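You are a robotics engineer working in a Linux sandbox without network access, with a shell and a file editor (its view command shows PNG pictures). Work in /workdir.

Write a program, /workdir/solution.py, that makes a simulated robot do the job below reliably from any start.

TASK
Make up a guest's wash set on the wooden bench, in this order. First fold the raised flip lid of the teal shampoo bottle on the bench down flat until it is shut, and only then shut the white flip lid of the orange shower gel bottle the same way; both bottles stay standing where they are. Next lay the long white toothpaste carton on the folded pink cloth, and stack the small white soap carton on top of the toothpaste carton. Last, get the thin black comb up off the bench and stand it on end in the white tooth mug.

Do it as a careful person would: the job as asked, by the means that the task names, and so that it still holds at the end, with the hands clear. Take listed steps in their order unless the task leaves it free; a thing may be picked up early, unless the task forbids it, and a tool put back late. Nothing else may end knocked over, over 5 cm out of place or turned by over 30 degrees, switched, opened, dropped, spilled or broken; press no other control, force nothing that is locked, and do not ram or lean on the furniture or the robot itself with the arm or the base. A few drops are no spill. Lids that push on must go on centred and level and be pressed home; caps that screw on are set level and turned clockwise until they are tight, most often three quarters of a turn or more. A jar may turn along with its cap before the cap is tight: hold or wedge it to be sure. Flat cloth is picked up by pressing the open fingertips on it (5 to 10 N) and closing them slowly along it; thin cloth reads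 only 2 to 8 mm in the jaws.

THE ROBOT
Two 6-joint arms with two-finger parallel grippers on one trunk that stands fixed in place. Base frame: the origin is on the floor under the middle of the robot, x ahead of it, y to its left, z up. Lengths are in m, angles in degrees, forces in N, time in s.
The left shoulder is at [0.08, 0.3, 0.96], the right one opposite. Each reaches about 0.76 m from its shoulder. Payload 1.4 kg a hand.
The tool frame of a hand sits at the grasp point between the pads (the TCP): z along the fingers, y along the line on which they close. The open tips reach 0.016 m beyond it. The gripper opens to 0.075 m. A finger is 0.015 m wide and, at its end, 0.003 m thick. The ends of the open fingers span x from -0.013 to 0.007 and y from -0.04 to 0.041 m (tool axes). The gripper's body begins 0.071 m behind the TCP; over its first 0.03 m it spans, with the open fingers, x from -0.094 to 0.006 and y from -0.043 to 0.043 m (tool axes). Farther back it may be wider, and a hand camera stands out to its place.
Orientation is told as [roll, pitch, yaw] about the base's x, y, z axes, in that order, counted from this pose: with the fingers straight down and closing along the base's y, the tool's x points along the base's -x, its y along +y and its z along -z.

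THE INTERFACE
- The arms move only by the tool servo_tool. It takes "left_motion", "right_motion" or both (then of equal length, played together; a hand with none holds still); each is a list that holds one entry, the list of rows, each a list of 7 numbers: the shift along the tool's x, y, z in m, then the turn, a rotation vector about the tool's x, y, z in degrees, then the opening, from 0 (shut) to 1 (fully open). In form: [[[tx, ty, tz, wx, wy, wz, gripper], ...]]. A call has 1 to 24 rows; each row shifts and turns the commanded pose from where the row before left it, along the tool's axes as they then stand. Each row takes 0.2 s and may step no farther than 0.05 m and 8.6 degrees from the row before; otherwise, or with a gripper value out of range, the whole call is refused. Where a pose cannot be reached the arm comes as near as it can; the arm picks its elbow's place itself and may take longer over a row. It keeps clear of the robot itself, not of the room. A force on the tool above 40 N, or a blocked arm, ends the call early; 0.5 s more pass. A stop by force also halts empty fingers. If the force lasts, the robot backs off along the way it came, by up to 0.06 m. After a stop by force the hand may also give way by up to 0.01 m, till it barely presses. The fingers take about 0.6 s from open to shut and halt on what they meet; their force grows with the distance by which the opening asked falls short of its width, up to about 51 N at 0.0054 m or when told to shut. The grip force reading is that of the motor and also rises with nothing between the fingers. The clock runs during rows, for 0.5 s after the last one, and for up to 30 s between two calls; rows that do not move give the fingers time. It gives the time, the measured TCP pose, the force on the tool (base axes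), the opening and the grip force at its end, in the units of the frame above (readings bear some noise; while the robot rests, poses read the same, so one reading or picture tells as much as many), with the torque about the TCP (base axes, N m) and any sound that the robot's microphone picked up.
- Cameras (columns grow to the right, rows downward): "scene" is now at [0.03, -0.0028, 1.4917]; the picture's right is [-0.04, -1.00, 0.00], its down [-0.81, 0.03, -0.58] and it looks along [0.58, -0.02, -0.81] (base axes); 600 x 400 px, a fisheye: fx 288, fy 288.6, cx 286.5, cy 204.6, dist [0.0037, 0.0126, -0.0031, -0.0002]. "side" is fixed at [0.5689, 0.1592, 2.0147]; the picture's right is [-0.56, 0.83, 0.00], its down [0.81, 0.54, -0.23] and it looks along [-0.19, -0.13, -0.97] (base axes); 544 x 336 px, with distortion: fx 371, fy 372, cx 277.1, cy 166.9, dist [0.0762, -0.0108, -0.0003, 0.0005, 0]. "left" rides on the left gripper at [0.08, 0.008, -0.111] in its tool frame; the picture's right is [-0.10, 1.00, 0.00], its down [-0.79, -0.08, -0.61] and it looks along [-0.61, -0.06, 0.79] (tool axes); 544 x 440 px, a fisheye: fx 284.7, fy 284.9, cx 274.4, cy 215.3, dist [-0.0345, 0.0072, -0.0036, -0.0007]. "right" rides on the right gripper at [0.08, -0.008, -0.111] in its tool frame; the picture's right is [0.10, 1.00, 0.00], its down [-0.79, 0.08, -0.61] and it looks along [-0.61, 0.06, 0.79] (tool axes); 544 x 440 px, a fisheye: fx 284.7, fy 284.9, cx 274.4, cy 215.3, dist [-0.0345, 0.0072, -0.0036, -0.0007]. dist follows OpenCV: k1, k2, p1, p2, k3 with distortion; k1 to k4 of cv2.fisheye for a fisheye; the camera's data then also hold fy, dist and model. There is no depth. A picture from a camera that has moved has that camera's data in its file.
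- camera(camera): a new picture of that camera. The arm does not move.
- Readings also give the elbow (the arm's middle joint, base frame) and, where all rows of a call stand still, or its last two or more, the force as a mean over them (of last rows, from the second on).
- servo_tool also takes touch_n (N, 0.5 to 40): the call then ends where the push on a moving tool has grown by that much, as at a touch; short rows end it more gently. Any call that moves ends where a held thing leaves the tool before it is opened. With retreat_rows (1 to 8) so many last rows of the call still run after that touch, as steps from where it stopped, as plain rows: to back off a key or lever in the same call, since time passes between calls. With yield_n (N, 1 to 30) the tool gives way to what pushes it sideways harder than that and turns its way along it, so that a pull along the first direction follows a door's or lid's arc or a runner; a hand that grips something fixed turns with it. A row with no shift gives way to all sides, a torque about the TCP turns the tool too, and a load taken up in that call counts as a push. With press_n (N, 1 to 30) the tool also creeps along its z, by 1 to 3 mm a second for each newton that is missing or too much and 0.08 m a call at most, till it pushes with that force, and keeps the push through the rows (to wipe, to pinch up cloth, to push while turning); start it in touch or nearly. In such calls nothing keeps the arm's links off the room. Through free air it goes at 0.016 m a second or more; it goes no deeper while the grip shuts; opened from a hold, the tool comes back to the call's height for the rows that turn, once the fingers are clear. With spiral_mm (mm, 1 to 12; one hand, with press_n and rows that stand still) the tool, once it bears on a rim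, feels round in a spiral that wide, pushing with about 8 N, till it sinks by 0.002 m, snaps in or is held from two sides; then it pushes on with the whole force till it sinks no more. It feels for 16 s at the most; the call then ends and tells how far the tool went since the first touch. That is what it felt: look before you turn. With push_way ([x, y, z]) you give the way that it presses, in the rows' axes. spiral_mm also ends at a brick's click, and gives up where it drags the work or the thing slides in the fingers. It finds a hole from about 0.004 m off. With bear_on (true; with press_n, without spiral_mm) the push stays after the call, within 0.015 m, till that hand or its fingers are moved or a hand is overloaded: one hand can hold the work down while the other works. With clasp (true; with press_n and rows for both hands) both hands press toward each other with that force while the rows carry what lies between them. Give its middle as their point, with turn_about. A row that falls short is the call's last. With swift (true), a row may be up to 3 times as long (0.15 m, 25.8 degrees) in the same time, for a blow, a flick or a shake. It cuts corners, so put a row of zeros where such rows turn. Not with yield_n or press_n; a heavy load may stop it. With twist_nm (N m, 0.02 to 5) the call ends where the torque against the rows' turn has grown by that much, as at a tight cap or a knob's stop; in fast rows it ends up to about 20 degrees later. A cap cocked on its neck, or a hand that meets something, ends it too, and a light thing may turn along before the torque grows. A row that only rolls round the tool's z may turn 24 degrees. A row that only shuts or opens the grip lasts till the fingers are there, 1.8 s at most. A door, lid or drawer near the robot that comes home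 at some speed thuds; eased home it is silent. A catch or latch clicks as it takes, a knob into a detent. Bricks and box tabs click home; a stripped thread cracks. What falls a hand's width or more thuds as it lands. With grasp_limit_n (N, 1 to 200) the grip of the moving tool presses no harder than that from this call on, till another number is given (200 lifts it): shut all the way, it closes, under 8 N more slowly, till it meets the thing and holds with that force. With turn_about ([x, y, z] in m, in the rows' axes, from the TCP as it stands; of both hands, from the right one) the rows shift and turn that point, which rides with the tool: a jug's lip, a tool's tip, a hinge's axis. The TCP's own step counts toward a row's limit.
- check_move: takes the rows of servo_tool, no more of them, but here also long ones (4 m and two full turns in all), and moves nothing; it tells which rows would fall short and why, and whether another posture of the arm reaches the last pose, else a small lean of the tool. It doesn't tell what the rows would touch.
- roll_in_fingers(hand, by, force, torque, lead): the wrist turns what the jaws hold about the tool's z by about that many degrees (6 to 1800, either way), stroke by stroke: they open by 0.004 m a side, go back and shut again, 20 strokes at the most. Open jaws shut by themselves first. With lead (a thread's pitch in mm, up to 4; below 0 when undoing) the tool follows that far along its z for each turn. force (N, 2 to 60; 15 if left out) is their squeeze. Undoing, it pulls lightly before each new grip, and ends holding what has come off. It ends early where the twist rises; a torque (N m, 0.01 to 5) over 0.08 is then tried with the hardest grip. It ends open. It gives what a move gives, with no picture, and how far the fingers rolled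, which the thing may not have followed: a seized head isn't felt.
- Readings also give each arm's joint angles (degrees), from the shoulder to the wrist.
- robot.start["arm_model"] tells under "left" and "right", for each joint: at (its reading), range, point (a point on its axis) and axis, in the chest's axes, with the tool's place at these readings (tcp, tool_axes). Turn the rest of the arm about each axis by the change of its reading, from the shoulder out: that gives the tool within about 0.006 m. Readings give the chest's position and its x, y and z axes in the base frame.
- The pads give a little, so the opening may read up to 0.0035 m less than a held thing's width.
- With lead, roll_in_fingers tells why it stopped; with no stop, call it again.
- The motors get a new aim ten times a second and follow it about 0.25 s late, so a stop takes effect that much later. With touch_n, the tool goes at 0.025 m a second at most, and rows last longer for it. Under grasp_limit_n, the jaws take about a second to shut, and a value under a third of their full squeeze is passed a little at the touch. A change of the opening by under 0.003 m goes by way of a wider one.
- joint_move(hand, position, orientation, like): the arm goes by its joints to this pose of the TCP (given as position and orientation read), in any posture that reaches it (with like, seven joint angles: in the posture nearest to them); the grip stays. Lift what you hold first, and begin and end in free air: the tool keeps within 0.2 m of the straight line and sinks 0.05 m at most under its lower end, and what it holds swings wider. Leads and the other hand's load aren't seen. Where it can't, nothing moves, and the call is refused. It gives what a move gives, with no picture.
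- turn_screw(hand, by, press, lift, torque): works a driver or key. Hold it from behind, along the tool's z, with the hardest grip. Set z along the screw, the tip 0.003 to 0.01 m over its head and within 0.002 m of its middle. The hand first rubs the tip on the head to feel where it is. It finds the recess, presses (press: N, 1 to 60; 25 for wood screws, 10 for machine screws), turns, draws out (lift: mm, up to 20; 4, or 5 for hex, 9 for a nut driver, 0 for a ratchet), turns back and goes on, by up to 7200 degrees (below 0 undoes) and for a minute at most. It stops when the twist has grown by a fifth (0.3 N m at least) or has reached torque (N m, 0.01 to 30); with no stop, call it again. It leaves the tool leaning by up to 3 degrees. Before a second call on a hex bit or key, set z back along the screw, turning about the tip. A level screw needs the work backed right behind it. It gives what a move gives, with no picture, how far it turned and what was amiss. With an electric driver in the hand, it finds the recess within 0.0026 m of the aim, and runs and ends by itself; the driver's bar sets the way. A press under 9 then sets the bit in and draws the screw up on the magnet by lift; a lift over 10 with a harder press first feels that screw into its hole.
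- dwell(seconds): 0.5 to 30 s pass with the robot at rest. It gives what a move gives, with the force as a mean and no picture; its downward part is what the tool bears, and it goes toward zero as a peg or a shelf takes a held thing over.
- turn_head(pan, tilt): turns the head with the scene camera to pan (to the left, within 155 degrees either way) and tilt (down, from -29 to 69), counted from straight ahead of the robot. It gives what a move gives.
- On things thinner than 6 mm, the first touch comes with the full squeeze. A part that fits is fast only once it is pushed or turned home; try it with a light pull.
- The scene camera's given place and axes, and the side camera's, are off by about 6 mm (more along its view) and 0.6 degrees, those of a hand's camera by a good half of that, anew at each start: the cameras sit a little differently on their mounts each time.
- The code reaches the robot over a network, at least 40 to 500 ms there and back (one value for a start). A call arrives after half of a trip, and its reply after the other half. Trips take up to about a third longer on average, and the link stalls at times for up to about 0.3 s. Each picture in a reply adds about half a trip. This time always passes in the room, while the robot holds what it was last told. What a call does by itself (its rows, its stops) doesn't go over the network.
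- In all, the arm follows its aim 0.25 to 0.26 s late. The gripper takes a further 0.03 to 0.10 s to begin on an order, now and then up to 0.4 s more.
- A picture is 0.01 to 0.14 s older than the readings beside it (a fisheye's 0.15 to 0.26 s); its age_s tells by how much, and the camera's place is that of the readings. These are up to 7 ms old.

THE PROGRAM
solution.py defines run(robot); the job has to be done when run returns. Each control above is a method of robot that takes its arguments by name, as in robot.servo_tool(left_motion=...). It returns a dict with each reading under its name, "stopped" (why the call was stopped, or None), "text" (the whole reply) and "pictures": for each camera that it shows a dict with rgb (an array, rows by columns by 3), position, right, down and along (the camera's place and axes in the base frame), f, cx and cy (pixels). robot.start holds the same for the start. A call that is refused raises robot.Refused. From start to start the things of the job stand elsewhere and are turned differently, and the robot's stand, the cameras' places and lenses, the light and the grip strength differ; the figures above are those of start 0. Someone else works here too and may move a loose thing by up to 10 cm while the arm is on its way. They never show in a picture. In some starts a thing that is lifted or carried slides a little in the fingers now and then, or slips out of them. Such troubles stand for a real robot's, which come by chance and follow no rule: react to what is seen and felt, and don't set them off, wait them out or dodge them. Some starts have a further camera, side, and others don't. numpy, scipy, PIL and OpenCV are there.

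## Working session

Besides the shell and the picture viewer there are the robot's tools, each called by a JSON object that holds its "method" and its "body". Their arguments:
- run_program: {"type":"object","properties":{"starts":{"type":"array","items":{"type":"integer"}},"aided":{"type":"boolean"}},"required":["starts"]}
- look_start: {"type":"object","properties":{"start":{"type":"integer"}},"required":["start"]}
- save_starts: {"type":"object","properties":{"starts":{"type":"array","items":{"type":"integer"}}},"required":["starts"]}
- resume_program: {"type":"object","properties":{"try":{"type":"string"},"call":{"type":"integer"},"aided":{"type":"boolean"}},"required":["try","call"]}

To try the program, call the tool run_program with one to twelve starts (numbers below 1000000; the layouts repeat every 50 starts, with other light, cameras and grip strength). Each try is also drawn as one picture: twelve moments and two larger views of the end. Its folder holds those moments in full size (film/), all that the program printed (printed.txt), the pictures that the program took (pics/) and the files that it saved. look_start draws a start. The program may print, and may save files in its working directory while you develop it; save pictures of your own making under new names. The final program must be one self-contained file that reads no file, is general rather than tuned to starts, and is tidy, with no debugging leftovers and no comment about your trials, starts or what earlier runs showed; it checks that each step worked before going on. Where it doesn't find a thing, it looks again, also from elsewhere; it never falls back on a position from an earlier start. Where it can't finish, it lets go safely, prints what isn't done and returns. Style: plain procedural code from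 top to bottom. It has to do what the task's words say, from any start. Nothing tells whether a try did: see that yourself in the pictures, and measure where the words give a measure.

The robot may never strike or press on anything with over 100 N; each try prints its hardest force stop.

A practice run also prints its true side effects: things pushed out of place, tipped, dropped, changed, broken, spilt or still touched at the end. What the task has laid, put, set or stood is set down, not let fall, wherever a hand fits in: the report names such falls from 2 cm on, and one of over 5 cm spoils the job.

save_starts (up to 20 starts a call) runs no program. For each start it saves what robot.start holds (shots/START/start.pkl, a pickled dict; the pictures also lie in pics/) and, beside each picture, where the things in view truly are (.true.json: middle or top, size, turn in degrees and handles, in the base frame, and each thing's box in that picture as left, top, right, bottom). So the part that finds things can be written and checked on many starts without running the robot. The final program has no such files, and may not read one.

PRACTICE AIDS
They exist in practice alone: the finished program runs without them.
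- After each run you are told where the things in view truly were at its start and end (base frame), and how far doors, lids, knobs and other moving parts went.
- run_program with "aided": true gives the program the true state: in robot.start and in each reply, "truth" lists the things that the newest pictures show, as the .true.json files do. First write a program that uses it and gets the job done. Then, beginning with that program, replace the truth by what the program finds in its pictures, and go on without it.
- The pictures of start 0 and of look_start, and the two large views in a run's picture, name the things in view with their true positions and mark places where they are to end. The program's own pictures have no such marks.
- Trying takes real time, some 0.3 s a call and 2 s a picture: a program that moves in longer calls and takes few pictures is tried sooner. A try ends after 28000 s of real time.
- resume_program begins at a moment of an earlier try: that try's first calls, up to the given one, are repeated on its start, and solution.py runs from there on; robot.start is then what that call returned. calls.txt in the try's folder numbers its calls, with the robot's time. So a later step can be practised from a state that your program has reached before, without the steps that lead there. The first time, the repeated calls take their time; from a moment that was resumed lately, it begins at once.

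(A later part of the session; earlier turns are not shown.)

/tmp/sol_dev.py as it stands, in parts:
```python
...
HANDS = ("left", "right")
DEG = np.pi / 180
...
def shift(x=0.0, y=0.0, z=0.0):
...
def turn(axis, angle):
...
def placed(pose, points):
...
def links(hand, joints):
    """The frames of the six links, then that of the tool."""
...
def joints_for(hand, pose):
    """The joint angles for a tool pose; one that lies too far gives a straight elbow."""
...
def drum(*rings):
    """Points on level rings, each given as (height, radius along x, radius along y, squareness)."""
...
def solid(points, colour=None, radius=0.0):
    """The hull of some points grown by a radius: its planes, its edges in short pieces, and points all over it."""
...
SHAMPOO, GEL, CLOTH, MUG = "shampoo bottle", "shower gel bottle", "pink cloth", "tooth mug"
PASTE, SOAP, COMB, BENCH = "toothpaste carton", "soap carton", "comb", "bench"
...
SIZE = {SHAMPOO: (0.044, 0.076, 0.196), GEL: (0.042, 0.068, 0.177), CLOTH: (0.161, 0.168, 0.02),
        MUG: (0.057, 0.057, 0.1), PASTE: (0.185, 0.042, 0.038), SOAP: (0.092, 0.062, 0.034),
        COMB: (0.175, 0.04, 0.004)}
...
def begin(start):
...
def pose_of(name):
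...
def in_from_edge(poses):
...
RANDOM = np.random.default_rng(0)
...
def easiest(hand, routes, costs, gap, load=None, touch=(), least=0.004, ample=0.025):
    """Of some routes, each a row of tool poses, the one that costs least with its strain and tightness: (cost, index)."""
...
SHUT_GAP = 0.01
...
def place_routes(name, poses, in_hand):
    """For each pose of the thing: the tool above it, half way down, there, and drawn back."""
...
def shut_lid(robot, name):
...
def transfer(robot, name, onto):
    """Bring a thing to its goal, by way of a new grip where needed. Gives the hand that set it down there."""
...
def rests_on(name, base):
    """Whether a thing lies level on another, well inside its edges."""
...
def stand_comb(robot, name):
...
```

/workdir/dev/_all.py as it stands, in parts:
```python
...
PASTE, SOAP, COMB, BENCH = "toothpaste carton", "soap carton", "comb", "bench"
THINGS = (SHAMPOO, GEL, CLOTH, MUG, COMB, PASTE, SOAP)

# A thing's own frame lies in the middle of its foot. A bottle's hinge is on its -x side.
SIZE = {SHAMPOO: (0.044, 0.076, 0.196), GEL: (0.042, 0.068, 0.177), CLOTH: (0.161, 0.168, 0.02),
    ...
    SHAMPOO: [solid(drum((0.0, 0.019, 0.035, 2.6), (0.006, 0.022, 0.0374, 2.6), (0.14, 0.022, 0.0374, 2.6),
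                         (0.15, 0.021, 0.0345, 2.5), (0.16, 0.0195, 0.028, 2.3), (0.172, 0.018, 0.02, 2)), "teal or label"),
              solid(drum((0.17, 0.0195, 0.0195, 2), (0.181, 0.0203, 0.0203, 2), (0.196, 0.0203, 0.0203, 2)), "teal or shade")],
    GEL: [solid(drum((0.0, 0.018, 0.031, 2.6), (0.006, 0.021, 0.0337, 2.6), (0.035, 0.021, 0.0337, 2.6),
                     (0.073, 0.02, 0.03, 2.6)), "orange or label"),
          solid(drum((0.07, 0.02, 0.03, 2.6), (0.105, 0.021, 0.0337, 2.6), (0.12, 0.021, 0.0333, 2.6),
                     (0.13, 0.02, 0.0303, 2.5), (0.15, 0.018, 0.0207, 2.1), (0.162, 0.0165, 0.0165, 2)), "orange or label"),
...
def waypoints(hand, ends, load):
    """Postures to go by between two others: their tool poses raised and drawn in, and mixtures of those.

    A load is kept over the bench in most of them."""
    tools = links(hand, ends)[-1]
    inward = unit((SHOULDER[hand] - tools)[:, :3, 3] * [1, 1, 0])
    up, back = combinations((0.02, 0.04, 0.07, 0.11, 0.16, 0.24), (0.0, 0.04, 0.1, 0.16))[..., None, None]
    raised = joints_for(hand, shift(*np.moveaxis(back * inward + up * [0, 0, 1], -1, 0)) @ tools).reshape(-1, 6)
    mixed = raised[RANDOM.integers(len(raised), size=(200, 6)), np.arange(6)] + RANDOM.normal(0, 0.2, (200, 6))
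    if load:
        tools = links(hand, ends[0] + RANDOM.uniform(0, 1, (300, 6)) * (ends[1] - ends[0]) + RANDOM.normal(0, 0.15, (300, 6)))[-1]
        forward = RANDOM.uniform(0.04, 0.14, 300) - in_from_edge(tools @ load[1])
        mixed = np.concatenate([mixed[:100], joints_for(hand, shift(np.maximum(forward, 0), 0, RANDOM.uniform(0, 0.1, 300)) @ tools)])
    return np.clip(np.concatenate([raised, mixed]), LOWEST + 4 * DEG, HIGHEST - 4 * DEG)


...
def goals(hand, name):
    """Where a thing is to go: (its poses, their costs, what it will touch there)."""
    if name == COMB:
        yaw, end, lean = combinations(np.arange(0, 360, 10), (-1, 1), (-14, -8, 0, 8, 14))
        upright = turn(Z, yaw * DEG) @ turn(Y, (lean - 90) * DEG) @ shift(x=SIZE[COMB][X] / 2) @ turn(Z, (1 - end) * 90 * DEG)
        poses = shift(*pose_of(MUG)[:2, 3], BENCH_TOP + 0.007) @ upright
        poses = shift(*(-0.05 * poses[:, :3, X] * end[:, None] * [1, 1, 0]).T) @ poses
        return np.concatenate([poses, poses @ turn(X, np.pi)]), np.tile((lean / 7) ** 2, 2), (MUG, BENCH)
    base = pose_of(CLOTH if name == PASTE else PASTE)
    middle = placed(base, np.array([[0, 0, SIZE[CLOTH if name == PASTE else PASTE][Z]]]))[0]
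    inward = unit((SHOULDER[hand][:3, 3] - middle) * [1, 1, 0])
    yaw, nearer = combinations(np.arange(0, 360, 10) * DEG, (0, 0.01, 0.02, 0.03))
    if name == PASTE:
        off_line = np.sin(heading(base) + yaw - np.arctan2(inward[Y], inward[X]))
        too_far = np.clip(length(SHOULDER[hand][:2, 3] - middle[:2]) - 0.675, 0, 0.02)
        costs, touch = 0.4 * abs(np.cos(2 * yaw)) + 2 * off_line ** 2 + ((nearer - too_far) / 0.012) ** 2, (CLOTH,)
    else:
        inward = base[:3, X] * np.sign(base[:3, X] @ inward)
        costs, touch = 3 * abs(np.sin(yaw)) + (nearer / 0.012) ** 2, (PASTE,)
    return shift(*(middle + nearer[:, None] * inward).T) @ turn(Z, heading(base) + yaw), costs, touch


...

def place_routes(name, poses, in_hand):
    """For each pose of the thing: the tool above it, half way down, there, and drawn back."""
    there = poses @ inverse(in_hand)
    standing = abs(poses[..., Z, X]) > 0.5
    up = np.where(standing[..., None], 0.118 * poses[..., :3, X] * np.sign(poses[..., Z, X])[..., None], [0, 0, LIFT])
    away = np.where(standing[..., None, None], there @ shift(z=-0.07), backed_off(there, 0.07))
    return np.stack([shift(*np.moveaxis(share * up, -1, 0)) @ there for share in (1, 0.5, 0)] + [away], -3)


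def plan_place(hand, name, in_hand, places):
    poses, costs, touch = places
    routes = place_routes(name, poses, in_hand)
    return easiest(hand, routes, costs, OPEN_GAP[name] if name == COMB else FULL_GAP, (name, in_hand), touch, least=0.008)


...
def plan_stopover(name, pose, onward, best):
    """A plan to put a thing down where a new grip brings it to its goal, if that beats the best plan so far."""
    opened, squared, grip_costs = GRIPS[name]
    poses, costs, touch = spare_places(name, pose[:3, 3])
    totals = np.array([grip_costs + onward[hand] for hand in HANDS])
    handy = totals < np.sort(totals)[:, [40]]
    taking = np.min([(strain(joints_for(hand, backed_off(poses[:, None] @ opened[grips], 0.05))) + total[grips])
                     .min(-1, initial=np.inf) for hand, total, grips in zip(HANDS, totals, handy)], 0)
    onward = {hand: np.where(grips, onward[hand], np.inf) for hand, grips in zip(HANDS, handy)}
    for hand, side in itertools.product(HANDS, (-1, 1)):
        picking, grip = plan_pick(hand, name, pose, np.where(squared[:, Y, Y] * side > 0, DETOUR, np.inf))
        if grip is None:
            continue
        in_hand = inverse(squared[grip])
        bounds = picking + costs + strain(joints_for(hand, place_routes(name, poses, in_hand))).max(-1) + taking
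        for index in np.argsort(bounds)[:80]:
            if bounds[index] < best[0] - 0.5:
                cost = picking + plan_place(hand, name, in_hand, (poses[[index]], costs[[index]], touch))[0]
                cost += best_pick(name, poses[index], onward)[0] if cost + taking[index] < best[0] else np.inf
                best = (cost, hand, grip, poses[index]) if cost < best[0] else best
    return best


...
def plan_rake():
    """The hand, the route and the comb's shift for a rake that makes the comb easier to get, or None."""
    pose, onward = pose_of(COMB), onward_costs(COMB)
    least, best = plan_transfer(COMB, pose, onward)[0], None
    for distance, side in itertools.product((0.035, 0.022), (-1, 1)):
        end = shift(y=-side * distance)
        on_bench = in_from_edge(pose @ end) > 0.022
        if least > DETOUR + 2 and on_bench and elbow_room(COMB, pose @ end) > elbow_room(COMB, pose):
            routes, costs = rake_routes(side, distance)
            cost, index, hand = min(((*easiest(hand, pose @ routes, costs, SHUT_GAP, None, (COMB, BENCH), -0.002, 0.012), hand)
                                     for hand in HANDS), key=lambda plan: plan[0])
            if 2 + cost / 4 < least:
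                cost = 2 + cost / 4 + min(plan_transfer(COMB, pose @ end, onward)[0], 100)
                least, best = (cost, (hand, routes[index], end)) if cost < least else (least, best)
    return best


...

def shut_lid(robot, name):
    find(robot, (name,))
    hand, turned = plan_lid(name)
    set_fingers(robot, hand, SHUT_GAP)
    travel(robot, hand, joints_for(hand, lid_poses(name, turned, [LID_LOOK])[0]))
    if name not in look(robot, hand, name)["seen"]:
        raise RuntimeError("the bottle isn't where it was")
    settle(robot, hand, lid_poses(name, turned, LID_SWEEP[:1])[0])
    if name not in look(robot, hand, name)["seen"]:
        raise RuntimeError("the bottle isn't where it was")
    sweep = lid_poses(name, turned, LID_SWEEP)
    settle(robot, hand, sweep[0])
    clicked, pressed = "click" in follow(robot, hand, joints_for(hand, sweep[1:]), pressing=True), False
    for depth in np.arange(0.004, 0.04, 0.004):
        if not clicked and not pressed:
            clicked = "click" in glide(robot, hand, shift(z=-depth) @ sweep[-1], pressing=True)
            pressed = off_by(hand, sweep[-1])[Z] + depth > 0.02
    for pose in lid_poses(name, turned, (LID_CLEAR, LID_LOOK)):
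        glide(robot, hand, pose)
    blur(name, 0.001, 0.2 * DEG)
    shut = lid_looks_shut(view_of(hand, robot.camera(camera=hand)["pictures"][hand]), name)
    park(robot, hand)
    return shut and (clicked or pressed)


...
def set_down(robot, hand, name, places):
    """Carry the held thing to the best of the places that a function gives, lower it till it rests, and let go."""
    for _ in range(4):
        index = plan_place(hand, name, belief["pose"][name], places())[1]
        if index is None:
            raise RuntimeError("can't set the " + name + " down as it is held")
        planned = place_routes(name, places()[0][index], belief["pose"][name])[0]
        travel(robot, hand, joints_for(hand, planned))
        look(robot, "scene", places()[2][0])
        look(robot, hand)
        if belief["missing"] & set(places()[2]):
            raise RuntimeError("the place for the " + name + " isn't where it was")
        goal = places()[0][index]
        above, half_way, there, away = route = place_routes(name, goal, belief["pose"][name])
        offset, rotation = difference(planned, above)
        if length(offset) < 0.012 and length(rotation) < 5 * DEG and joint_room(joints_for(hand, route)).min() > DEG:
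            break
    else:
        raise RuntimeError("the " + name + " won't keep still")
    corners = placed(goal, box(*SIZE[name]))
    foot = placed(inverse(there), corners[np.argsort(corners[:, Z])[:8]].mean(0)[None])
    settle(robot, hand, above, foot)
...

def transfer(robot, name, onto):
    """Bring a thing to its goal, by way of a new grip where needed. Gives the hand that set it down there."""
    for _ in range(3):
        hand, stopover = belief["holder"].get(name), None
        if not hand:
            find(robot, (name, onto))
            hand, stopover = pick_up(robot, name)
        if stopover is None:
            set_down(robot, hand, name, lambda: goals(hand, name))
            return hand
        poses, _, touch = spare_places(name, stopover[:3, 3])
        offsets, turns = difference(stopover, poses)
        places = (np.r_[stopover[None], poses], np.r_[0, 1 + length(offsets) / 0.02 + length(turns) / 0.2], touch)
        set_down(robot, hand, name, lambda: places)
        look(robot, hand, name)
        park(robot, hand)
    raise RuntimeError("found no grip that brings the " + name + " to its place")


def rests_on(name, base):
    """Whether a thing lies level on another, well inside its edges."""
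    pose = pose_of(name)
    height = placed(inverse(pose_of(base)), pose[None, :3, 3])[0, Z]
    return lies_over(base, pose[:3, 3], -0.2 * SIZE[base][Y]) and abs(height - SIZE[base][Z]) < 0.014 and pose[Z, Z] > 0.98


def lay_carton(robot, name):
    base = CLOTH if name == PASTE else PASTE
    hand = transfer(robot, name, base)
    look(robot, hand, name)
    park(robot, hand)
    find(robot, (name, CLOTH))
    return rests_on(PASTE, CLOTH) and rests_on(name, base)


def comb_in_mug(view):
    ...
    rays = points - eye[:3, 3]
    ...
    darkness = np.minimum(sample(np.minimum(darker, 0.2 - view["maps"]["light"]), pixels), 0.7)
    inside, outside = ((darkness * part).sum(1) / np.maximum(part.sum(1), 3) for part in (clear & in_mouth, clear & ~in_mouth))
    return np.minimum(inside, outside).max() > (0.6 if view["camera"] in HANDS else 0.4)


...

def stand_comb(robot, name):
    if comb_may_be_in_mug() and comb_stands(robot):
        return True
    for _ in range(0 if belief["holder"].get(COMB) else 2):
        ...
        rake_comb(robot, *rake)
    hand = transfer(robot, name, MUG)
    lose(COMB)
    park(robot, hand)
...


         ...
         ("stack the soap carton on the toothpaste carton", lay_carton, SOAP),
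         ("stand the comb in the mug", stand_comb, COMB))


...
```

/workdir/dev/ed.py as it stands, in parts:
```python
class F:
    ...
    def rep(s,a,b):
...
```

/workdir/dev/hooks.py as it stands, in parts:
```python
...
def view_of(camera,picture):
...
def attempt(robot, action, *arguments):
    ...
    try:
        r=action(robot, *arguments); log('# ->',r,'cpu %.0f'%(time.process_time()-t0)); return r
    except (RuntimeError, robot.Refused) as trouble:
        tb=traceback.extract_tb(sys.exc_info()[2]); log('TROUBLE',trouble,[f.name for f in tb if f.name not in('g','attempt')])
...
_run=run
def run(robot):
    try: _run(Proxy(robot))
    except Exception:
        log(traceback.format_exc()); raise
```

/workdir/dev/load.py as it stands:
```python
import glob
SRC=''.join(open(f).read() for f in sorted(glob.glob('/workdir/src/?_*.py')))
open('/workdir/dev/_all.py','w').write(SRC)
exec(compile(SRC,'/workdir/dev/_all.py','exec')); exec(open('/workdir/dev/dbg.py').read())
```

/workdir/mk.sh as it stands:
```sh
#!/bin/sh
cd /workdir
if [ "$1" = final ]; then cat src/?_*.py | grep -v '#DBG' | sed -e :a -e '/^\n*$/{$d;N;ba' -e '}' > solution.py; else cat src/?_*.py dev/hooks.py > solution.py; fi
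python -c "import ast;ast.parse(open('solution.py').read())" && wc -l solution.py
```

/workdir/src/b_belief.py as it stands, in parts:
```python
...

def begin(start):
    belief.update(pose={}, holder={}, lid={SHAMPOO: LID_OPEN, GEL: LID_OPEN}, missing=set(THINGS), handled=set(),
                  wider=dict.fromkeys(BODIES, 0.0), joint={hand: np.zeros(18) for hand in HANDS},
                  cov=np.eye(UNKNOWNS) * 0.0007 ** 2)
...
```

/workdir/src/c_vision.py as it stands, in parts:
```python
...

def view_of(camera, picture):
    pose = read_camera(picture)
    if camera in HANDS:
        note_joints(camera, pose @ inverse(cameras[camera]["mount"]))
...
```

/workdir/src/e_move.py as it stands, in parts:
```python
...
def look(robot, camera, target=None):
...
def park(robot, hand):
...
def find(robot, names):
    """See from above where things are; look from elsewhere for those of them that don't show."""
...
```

```bash
cd /workdir && cp -r src src_bak7 && cat > /tmp/e1.py <<'EOF'
exec(open('/workdir/dev/ed.py').read())
a=F('a')
a.rep('''                         (0.15, 0.021, 0.0345, 2.5), (0.16, 0.0195, 0.028, 2.3), (0.172, 0.018, 0.02, 2)), "teal or label"),
              solid(drum((0.17, 0.0195, 0.0195, 2), (0.181, 0.0203, 0.0203, 2), (0.196, 0.0203, 0.0203, 2)), "teal or shade")],
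''','''                         (0.15, 0.021, 0.0345, 2.5), (0.16, 0.0195, 0.028, 2.3), (0.172, 0.018, 0.02, 2)),
                    "teal or label"),
              solid(drum((0.17, 0.0195, 0.0195, 2), (0.181, 0.0203, 0.0203, 2), (0.196, 0.0203, 0.0203, 2)),
                    "teal or shade")],
''')
b=F('b')
b.rep('''def begin(start):
''','''def begin(start):
    """Set up the belief: no thing found yet, the arms and cameras about where they are read."""
''')
c=F('c')
c.rep('''def view_of(camera, picture):
''','''def view_of(camera, picture):
    """A picture with its colour maps; the belief takes in where its camera has moved to."""
''')
d=F('d')
d.rep('''        tools = links(hand, ends[0] + RANDOM.uniform(0, 1, (300, 6)) * (ends[1] - ends[0]) + RANDOM.normal(0, 0.15, (300, 6)))[-1]
        forward = RANDOM.uniform(0.04, 0.14, 300) - in_from_edge(tools @ load[1])
        mixed = np.concatenate([mixed[:100], joints_for(hand, shift(np.maximum(forward, 0), 0, RANDOM.uniform(0, 0.1, 300)) @ tools)])
''','''        between = ends[0] + RANDOM.uniform(0, 1, (300, 6)) * (ends[1] - ends[0])
        tools = links(hand, between + RANDOM.normal(0, 0.15, (300, 6)))[-1]
        forward = np.maximum(RANDOM.uniform(0.04, 0.14, 300) - in_from_edge(tools @ load[1]), 0)
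        over_bench = joints_for(hand, shift(forward, 0, RANDOM.uniform(0, 0.1, 300)) @ tools)
        mixed = np.concatenate([mixed[:100], over_bench])
''')
d.rep('''        upright = turn(Z, yaw * DEG) @ turn(Y, (lean - 90) * DEG) @ shift(x=SIZE[COMB][X] / 2) @ turn(Z, (1 - end) * 90 * DEG)
''','''        from_end = shift(x=SIZE[COMB][X] / 2) @ turn(Z, (1 - end) * 90 * DEG)
        upright = turn(Z, yaw * DEG) @ turn(Y, (lean - 90) * DEG) @ from_end
''')
d.rep('''            cost, index, hand = min(((*easiest(hand, pose @ routes, costs, SHUT_GAP, None, (COMB, BENCH), -0.002, 0.012), hand)
                                     for hand in HANDS), key=lambda plan: plan[0])
''','''            plans = [(*easiest(hand, pose @ routes, costs, SHUT_GAP, None, (COMB, BENCH), -0.002, 0.012), hand)
                     for hand in HANDS]
            cost, index, hand = min(plans, key=lambda plan: plan[0])
''')
d.rep('def place_routes(name, poses, in_hand):','def place_routes(poses, in_hand):')
d.rep('routes = place_routes(name, poses, in_hand)','routes = place_routes(poses, in_hand)')
d.rep('joints_for(hand, place_routes(name, poses, in_hand))','joints_for(hand, place_routes(poses, in_hand))')
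f=F('f')
f.rep('place_routes(name, places()[0][index], belief','place_routes(places()[0][index], belief')
f.rep('place_routes(name, goal, belief','place_routes(goal, belief')
f.rep('''    inside, outside = ((darkness * part).sum(1) / np.maximum(part.sum(1), 3) for part in (clear & in_mouth, clear & ~in_mouth))
''','''    inside, outside = ((darkness * part).sum(1) / np.maximum(part.sum(1), 3)
                       for part in (clear & in_mouth, clear & ~in_mouth))
''')
f.rep('''def shut_lid(robot, name):
''','''def shut_lid(robot, name):
    """Fold a lid over with the shut fingertips and press it home. Gives whether it was felt and seen to shut."""
''')
f.rep('''def stand_comb(robot, name):
''','''def stand_comb(robot, name):
    """Stand the comb in the mug, raking it clear first where it lies too near something. Gives whether it is seen there."""
''')
f.rep('''def lay_carton(robot, name):
    base = CLOTH if name == PASTE else PASTE
    hand = transfer(robot, name, base)
    look(robot, hand, name)
    park(robot, hand)
    find(robot, (name, CLOTH))
    return rests_on(PASTE, CLOTH) and rests_on(name, base)
''','''def carton_in_place(robot, name):
    find(robot, (name, CLOTH))
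    return rests_on(PASTE, CLOTH) and rests_on(name, BASE[name])


def lay_carton(robot, name):
    hand = transfer(robot, name, BASE[name])
    look(robot, hand, name)
    park(robot, hand)
    return carton_in_place(robot, name)


def keep_in_place(robot, name):
    return carton_in_place(robot, name) or lay_carton(robot, name)
''')
f.rep('''    hand = transfer(robot, name, MUG)
''','''    hand = transfer(robot, name)
''')
f.rep('transfer(robot, name, BASE[name])','transfer(robot, name)')
f.rep('def transfer(robot, name, onto):','def transfer(robot, name):')
f.rep('find(robot, (name, onto))','find(robot, (name, BASE[name]))')
f.rep('''def rests_on(name, base):
    """Whether a thing lies level on another, well inside its edges."""
    pose = pose_of(name)
''','''def rests_on_base(name):
    """Whether a carton lies level on what it belongs on, well inside its edges."""
    pose, base = pose_of(name), BASE[name]
''')
f.rep('return rests_on(PASTE, CLOTH) and rests_on(name, BASE[name])','return rests_on_base(PASTE) and rests_on_base(name)')
f.rep('''         ("stand the comb in the mug", stand_comb, COMB))
''','''         ("stand the comb in the mug", stand_comb, COMB),
         ("see that the cartons are still stacked", keep_in_place, SOAP))
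''')
f.rep('except (RuntimeError, robot.Refused) as trouble:','except (RuntimeError, ValueError, robot.Refused) as trouble:')
f.rep('''def run(robot):
''','''def run(robot):
    """Find the things, then take the steps in their order, each till it is seen to have worked."""
''')
d.rep('''    base = pose_of(CLOTH if name == PASTE else PASTE)
    middle = placed(base, np.array([[0, 0, SIZE[CLOTH if name == PASTE else PASTE][Z]]]))[0]
''','''    base = pose_of(BASE[name])
    middle = placed(base, np.array([[0, 0, SIZE[BASE[name]][Z]]]))[0]
''')
a.rep('''THINGS = (SHAMPOO, GEL, CLOTH, MUG, COMB, PASTE, SOAP)
''','''THINGS = (SHAMPOO, GEL, CLOTH, MUG, COMB, PASTE, SOAP)
BASE = {PASTE: CLOTH, SOAP: PASTE, COMB: MUG}
''')
EOF
cat dev/ed.py; python /tmp/e1.py; grep -n "rests_on\|place_routes\|transfer(" dev/hooks.py dev/u6.py src/*.py; awk 'length>125{print FILENAME": "FNR": "length}' src/*.py; cat dev/hooks.py
```

```text
class F:
    def __init__(s,n):
        import glob; s.p=glob.glob('/workdir/src/%s_*.py'%n)[0]; s.s=open(s.p).read()
    def rep(s,a,b):
        assert s.s.count(a)==1,(s.s.count(a),a); s.s=s.s.replace(a,b); open(s.p,'w').write(s.s)
    def fn(s,name,new):
        """replace a top-level function"""
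        import re
        m=re.search(r'^def %s\(.*?(?=^\S|\Z)'%name,s.s[s.s.index('def %s('%name):].replace('\ndef ','\ndef ',1),re.S|re.M)
        i=s.s.index('def %s('%name); j=re.search(r'\n(?=[^\s)])',s.s[i:]); j=i+j.start()+1 if j else len(s.s)
        s.s=s.s[:i]+(new.strip('\n')+'\n\n\n' if new.strip() else '')+s.s[j:]
        if j>=len(s.s): s.s=s.s.rstrip('\n')+'\n'
        open(s.p,'w').write(s.s)
dev/hooks.py:69:_wrap('rests_on',lambda r,n,b:(r,SHORT[n],placed(inverse(pose_of(b)),pose_of(n)[None,:3,3])[0]*1000),False)
dev/u6.py:17:            c0,h,g,stop=plan_transfer(n,pose_of(n),onward_costs(n))
dev/u6.py:21:                out.append('RAKE%s %.0f c%.1f'%(r[0][0],r[2][1,3]*1000,c0)); put(n,pose_of(n)@r[2],JUST_FOUND); c0,h,g,stop=plan_transfer(n,pose_of(n),onward_costs(n))
dev/u6.py:26:                p0=free_path(h,joints_for(h,rt[0]),OPEN_GAP[n],None,.02); arms[h]['joints']=joints_for(h,rt[3]); pr=place_routes(n,pl[0][i],ih)
src/d_plan.py:228:def place_routes(poses, in_hand):
src/d_plan.py:239:    routes = place_routes(poses, in_hand)
src/d_plan.py:282:        bounds = picking + costs + strain(joints_for(hand, place_routes(poses, in_hand))).max(-1) + taking
src/d_plan.py:291:def plan_transfer(name, pose, onward):
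src/d_plan.py:301:    least, best = plan_transfer(COMB, pose, onward)[0], None
src/d_plan.py:311:                cost = 2 + cost / 4 + min(plan_transfer(COMB, pose @ end, onward)[0], 100)
src/f_task.py:79:        cost, hand, grip, stopover = plan_transfer(name, planned, onward_costs(name))
src/f_task.py:126:        planned = place_routes(places()[0][index], belief["pose"][name])[0]
src/f_task.py:133:        above, half_way, there, away = route = place_routes(goal, belief["pose"][name])
src/f_task.py:171:def transfer(robot, name):
src/f_task.py:190:def rests_on_base(name):
src/f_task.py:199:    return rests_on_base(PASTE) and rests_on_base(name)
src/f_task.py:203:    hand = transfer(robot, name)
src/f_task.py:274:    hand = transfer(robot, name)


# ================= dev hooks
import pickle, time, traceback, sys
np.set_printoptions(suppress=True,precision=1,linewidth=220)
TRUE={SHAMPOO:'shampoo bottle',GEL:'shower gel bottle',CLOTH:'folded cleaning cloth',MUG:'tooth mug',PASTE:'toothpaste box',SOAP:'soap box',COMB:'comb'}
SHORT={SHAMPOO:'teal',GEL:'oran',CLOTH:'clot',MUG:'mug',PASTE:'past',SOAP:'soap',COMB:'comb',BENCH:'bnch','left fingers':'fing','right fingers':'fing'}
DEV={'n':0,'truth':{},'depth':0,'tally':None,'clock':0,'f':None}
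def log(*a):
    if DEV['f'] is None: DEV['f']=open('out.txt','w')
    DEV['f'].write('%3d '%DEV['n']+' '*DEV['depth']+' '.join(str(x) for x in a)+'\n'); DEV['f'].flush()
class Proxy:
    def __init__(s,r): s.r=r; s.start=r.start; s.Refused=r.Refused
    def __getattr__(s,k):
        f=getattr(s.r,k)
        def g(**kw):
            DEV['n']+=1; r=f(**kw); DEV['last']=r
            if k=='camera': DEV['truth']={t['name']:t for t in (r.get('truth') or [])}; DEV['pic']=r['pictures'][kw['camera']]
            if r.get('stopped') or r.get('heard'): log('!!',k,'stopped',r.get('stopped'),'heard',r.get('heard'))
            return r
        return g
def _err(n):
    T=DEV['truth']
    if n not in belief['pose'] or TRUE[n] not in T: return ''
    p=pose_of(n); t=T[TRUE[n]]; c=placed(p,np.array([[0,0,SIZE[n][2]/2]]))[0]; per=90 if n==CLOTH else 180
    e=(c-t['centre'])*1000
    return '[%.0f %.0f %.0f%s]'%(*e,'' if n==MUG or t.get('tilt',0)>20 else ' %.0fd'%((heading(p)/DEG-t.get('yaw',0)+(90 if n in LIDS else 0)+per/2)%per-per/2))
def _overlay(view):
    im=(np.clip(view['rgb']/255,0,1)**.75*255).astype(np.uint8); eye=pose_of(view['camera'])
    try:
        o,c,p,n,_=outlines(view)
        for a in project(view,eye,p)[0]: cv2.circle(im,tuple(np.round(a).astype(int)),1,(0,255,0),-1)
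    except Exception: pass
    cv2.putText(im,'%d %s'%(DEV['n'],view['camera']),(4,16),0,.55,(255,255,0),2)
    cv2.imwrite('ov_%03d.jpg'%DEV['n'],im[...,::-1],[1,88])
_fit=fit
def fit(view):
    t=_fit(view); DEV['tallies'].append(t); return t
DEV['tallies']=[]
_view_of=view_of
def view_of(camera,picture):
    pickle.dump((camera,belief,arms,cameras,terrain['height'],picture,DEV['truth']),open('st_%03d.pkl'%DEV['n'],'wb'))
    return _view_of(camera,picture)
_take_in=take_in
def take_in(view,target=None):
    DEV['tallies']=[]; t0=time.process_time(); seen=_take_in(view,target); k=len(DEV['tallies']); dt=time.process_time()-t0
    b=copy.deepcopy(belief); t=_fit(view); belief.update(b)
    log('look',view['camera'][0],'f%d'%k,' '.join('%s%s %d/%d%s'%('' if n in seen or n not in THINGS else '?',SHORT[n],*t[n],_err(n) if n in THINGS else '') for n in t if t[n][1] and n!=BENCH),('MISSING '+' '.join(SHORT[n] for n in belief['missing'])) if belief['missing'] else '')
    _overlay(view); return seen
def _gdesc(n,g):
    o=GRIPS[n][0][g]; r=Rotation.from_matrix((o@DOWN)[:3,:3]).as_euler('ZXY',degrees=True)
    return 'x%.0f yaw%.0f roll%.0f lean%.0f'%(o[0,3]*1000,r[0],r[1],-r[2])
def _wrap(name,after=None,before=True):
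    f=globals()[name]
    def g(*a,**k):
        if before: log('>',name,*[SHORT.get(x,x) for x in a if isinstance(x,str)]); DEV['depth']+=1
        try: r=f(*a,**k)
        finally:
            if before: DEV['depth']-=1
        if after: log('=',name,after(r,*a,**k))
        return r
    globals()[name]=g
for _n in ('survey','find','pick_up','set_down','rake_comb','clear_hands'):
    if _n in globals(): _wrap(_n)
_wrap('plan_transfer',lambda r,n,p,o:'%s %.0f: %.1f %s %s %s'%(p[:2,3]*100,heading(p)/DEG,r[0],r[1],r[2] is not None and _gdesc(n,r[2]),r[3] is not None and (r[3][:2,3]*100,round(heading(r[3])/DEG))),False)
_wrap('plan_lid',lambda r,n:(r[0],Rotation.from_matrix((r[1]@DOWN)[:3,:3]).as_euler('ZXY',degrees=True)),False)
_wrap('lid_looks_shut',lambda r,v,n:(_overlay(v),r,[t[n] for t in DEV['tallies'][-2:]],DEV['truth'].get(TRUE[n]+' flip lid',{}).get('now'))[1:],False)
_wrap('comb_in_mug',lambda r,*a:r,False)
_wrap('rests_on',lambda r,n,b:(r,SHORT[n],placed(inverse(pose_of(b)),pose_of(n)[None,:3,3])[0]*1000),False)
_wrap('set_fingers',lambda r,rb,h,g,*a:'%s %.3f -> %.4f'%(h[0],g,arms[h]['gap']),False)
_wrap('bear_down',lambda r,rb,h,g,d:(r,off_by(h,g)*1000),False)
_wrap('settle',lambda r,rb,h,g,p=PAD:(off_by(h,g,p)*1000,round(length(difference(tool(h),g)[1])/DEG,1)),False)
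_wrap('free_path',lambda r,h,g,*a:(h[0],len(r),(g/DEG).round()),False)
def attempt(robot, action, *arguments):
    log('#',action.__name__,*arguments); t0=time.process_time()
    try:
        r=action(robot, *arguments); log('# ->',r,'cpu %.0f'%(time.process_time()-t0)); return r
    except (RuntimeError, robot.Refused) as trouble:
        tb=traceback.extract_tb(sys.exc_info()[2]); log('TROUBLE',trouble,[f.name for f in tb if f.name not in('g','attempt')])
        print("Trouble at",DEV['n'],trouble); return False
_run=run
def run(robot):
    try: _run(Proxy(robot))
    except Exception:
        log(traceback.format_exc()); raise
```

```bash
cd /workdir && sed -i "s/^_wrap('rests_on',lambda r,n,b:(r,SHORT\[n\],placed(inverse(pose_of(b))/_wrap('rests_on_base',lambda r,n:(r,SHORT[n],placed(inverse(pose_of(BASE[n]))/" dev/hooks.py && sed -i 's/place_routes(n,pl/place_routes(pl/' dev/u6.py && grep -n rests_on dev/hooks.py && ./mk.sh && (python -m pyflakes solution.py 2>/dev/null | head; true)
```

```text
69:_wrap('rests_on_base',lambda r,n:(r,SHORT[n],placed(inverse(pose_of(BASE[n])),pose_of(n)[None,:3,3])[0]*1000),False)
1664 solution.py
```

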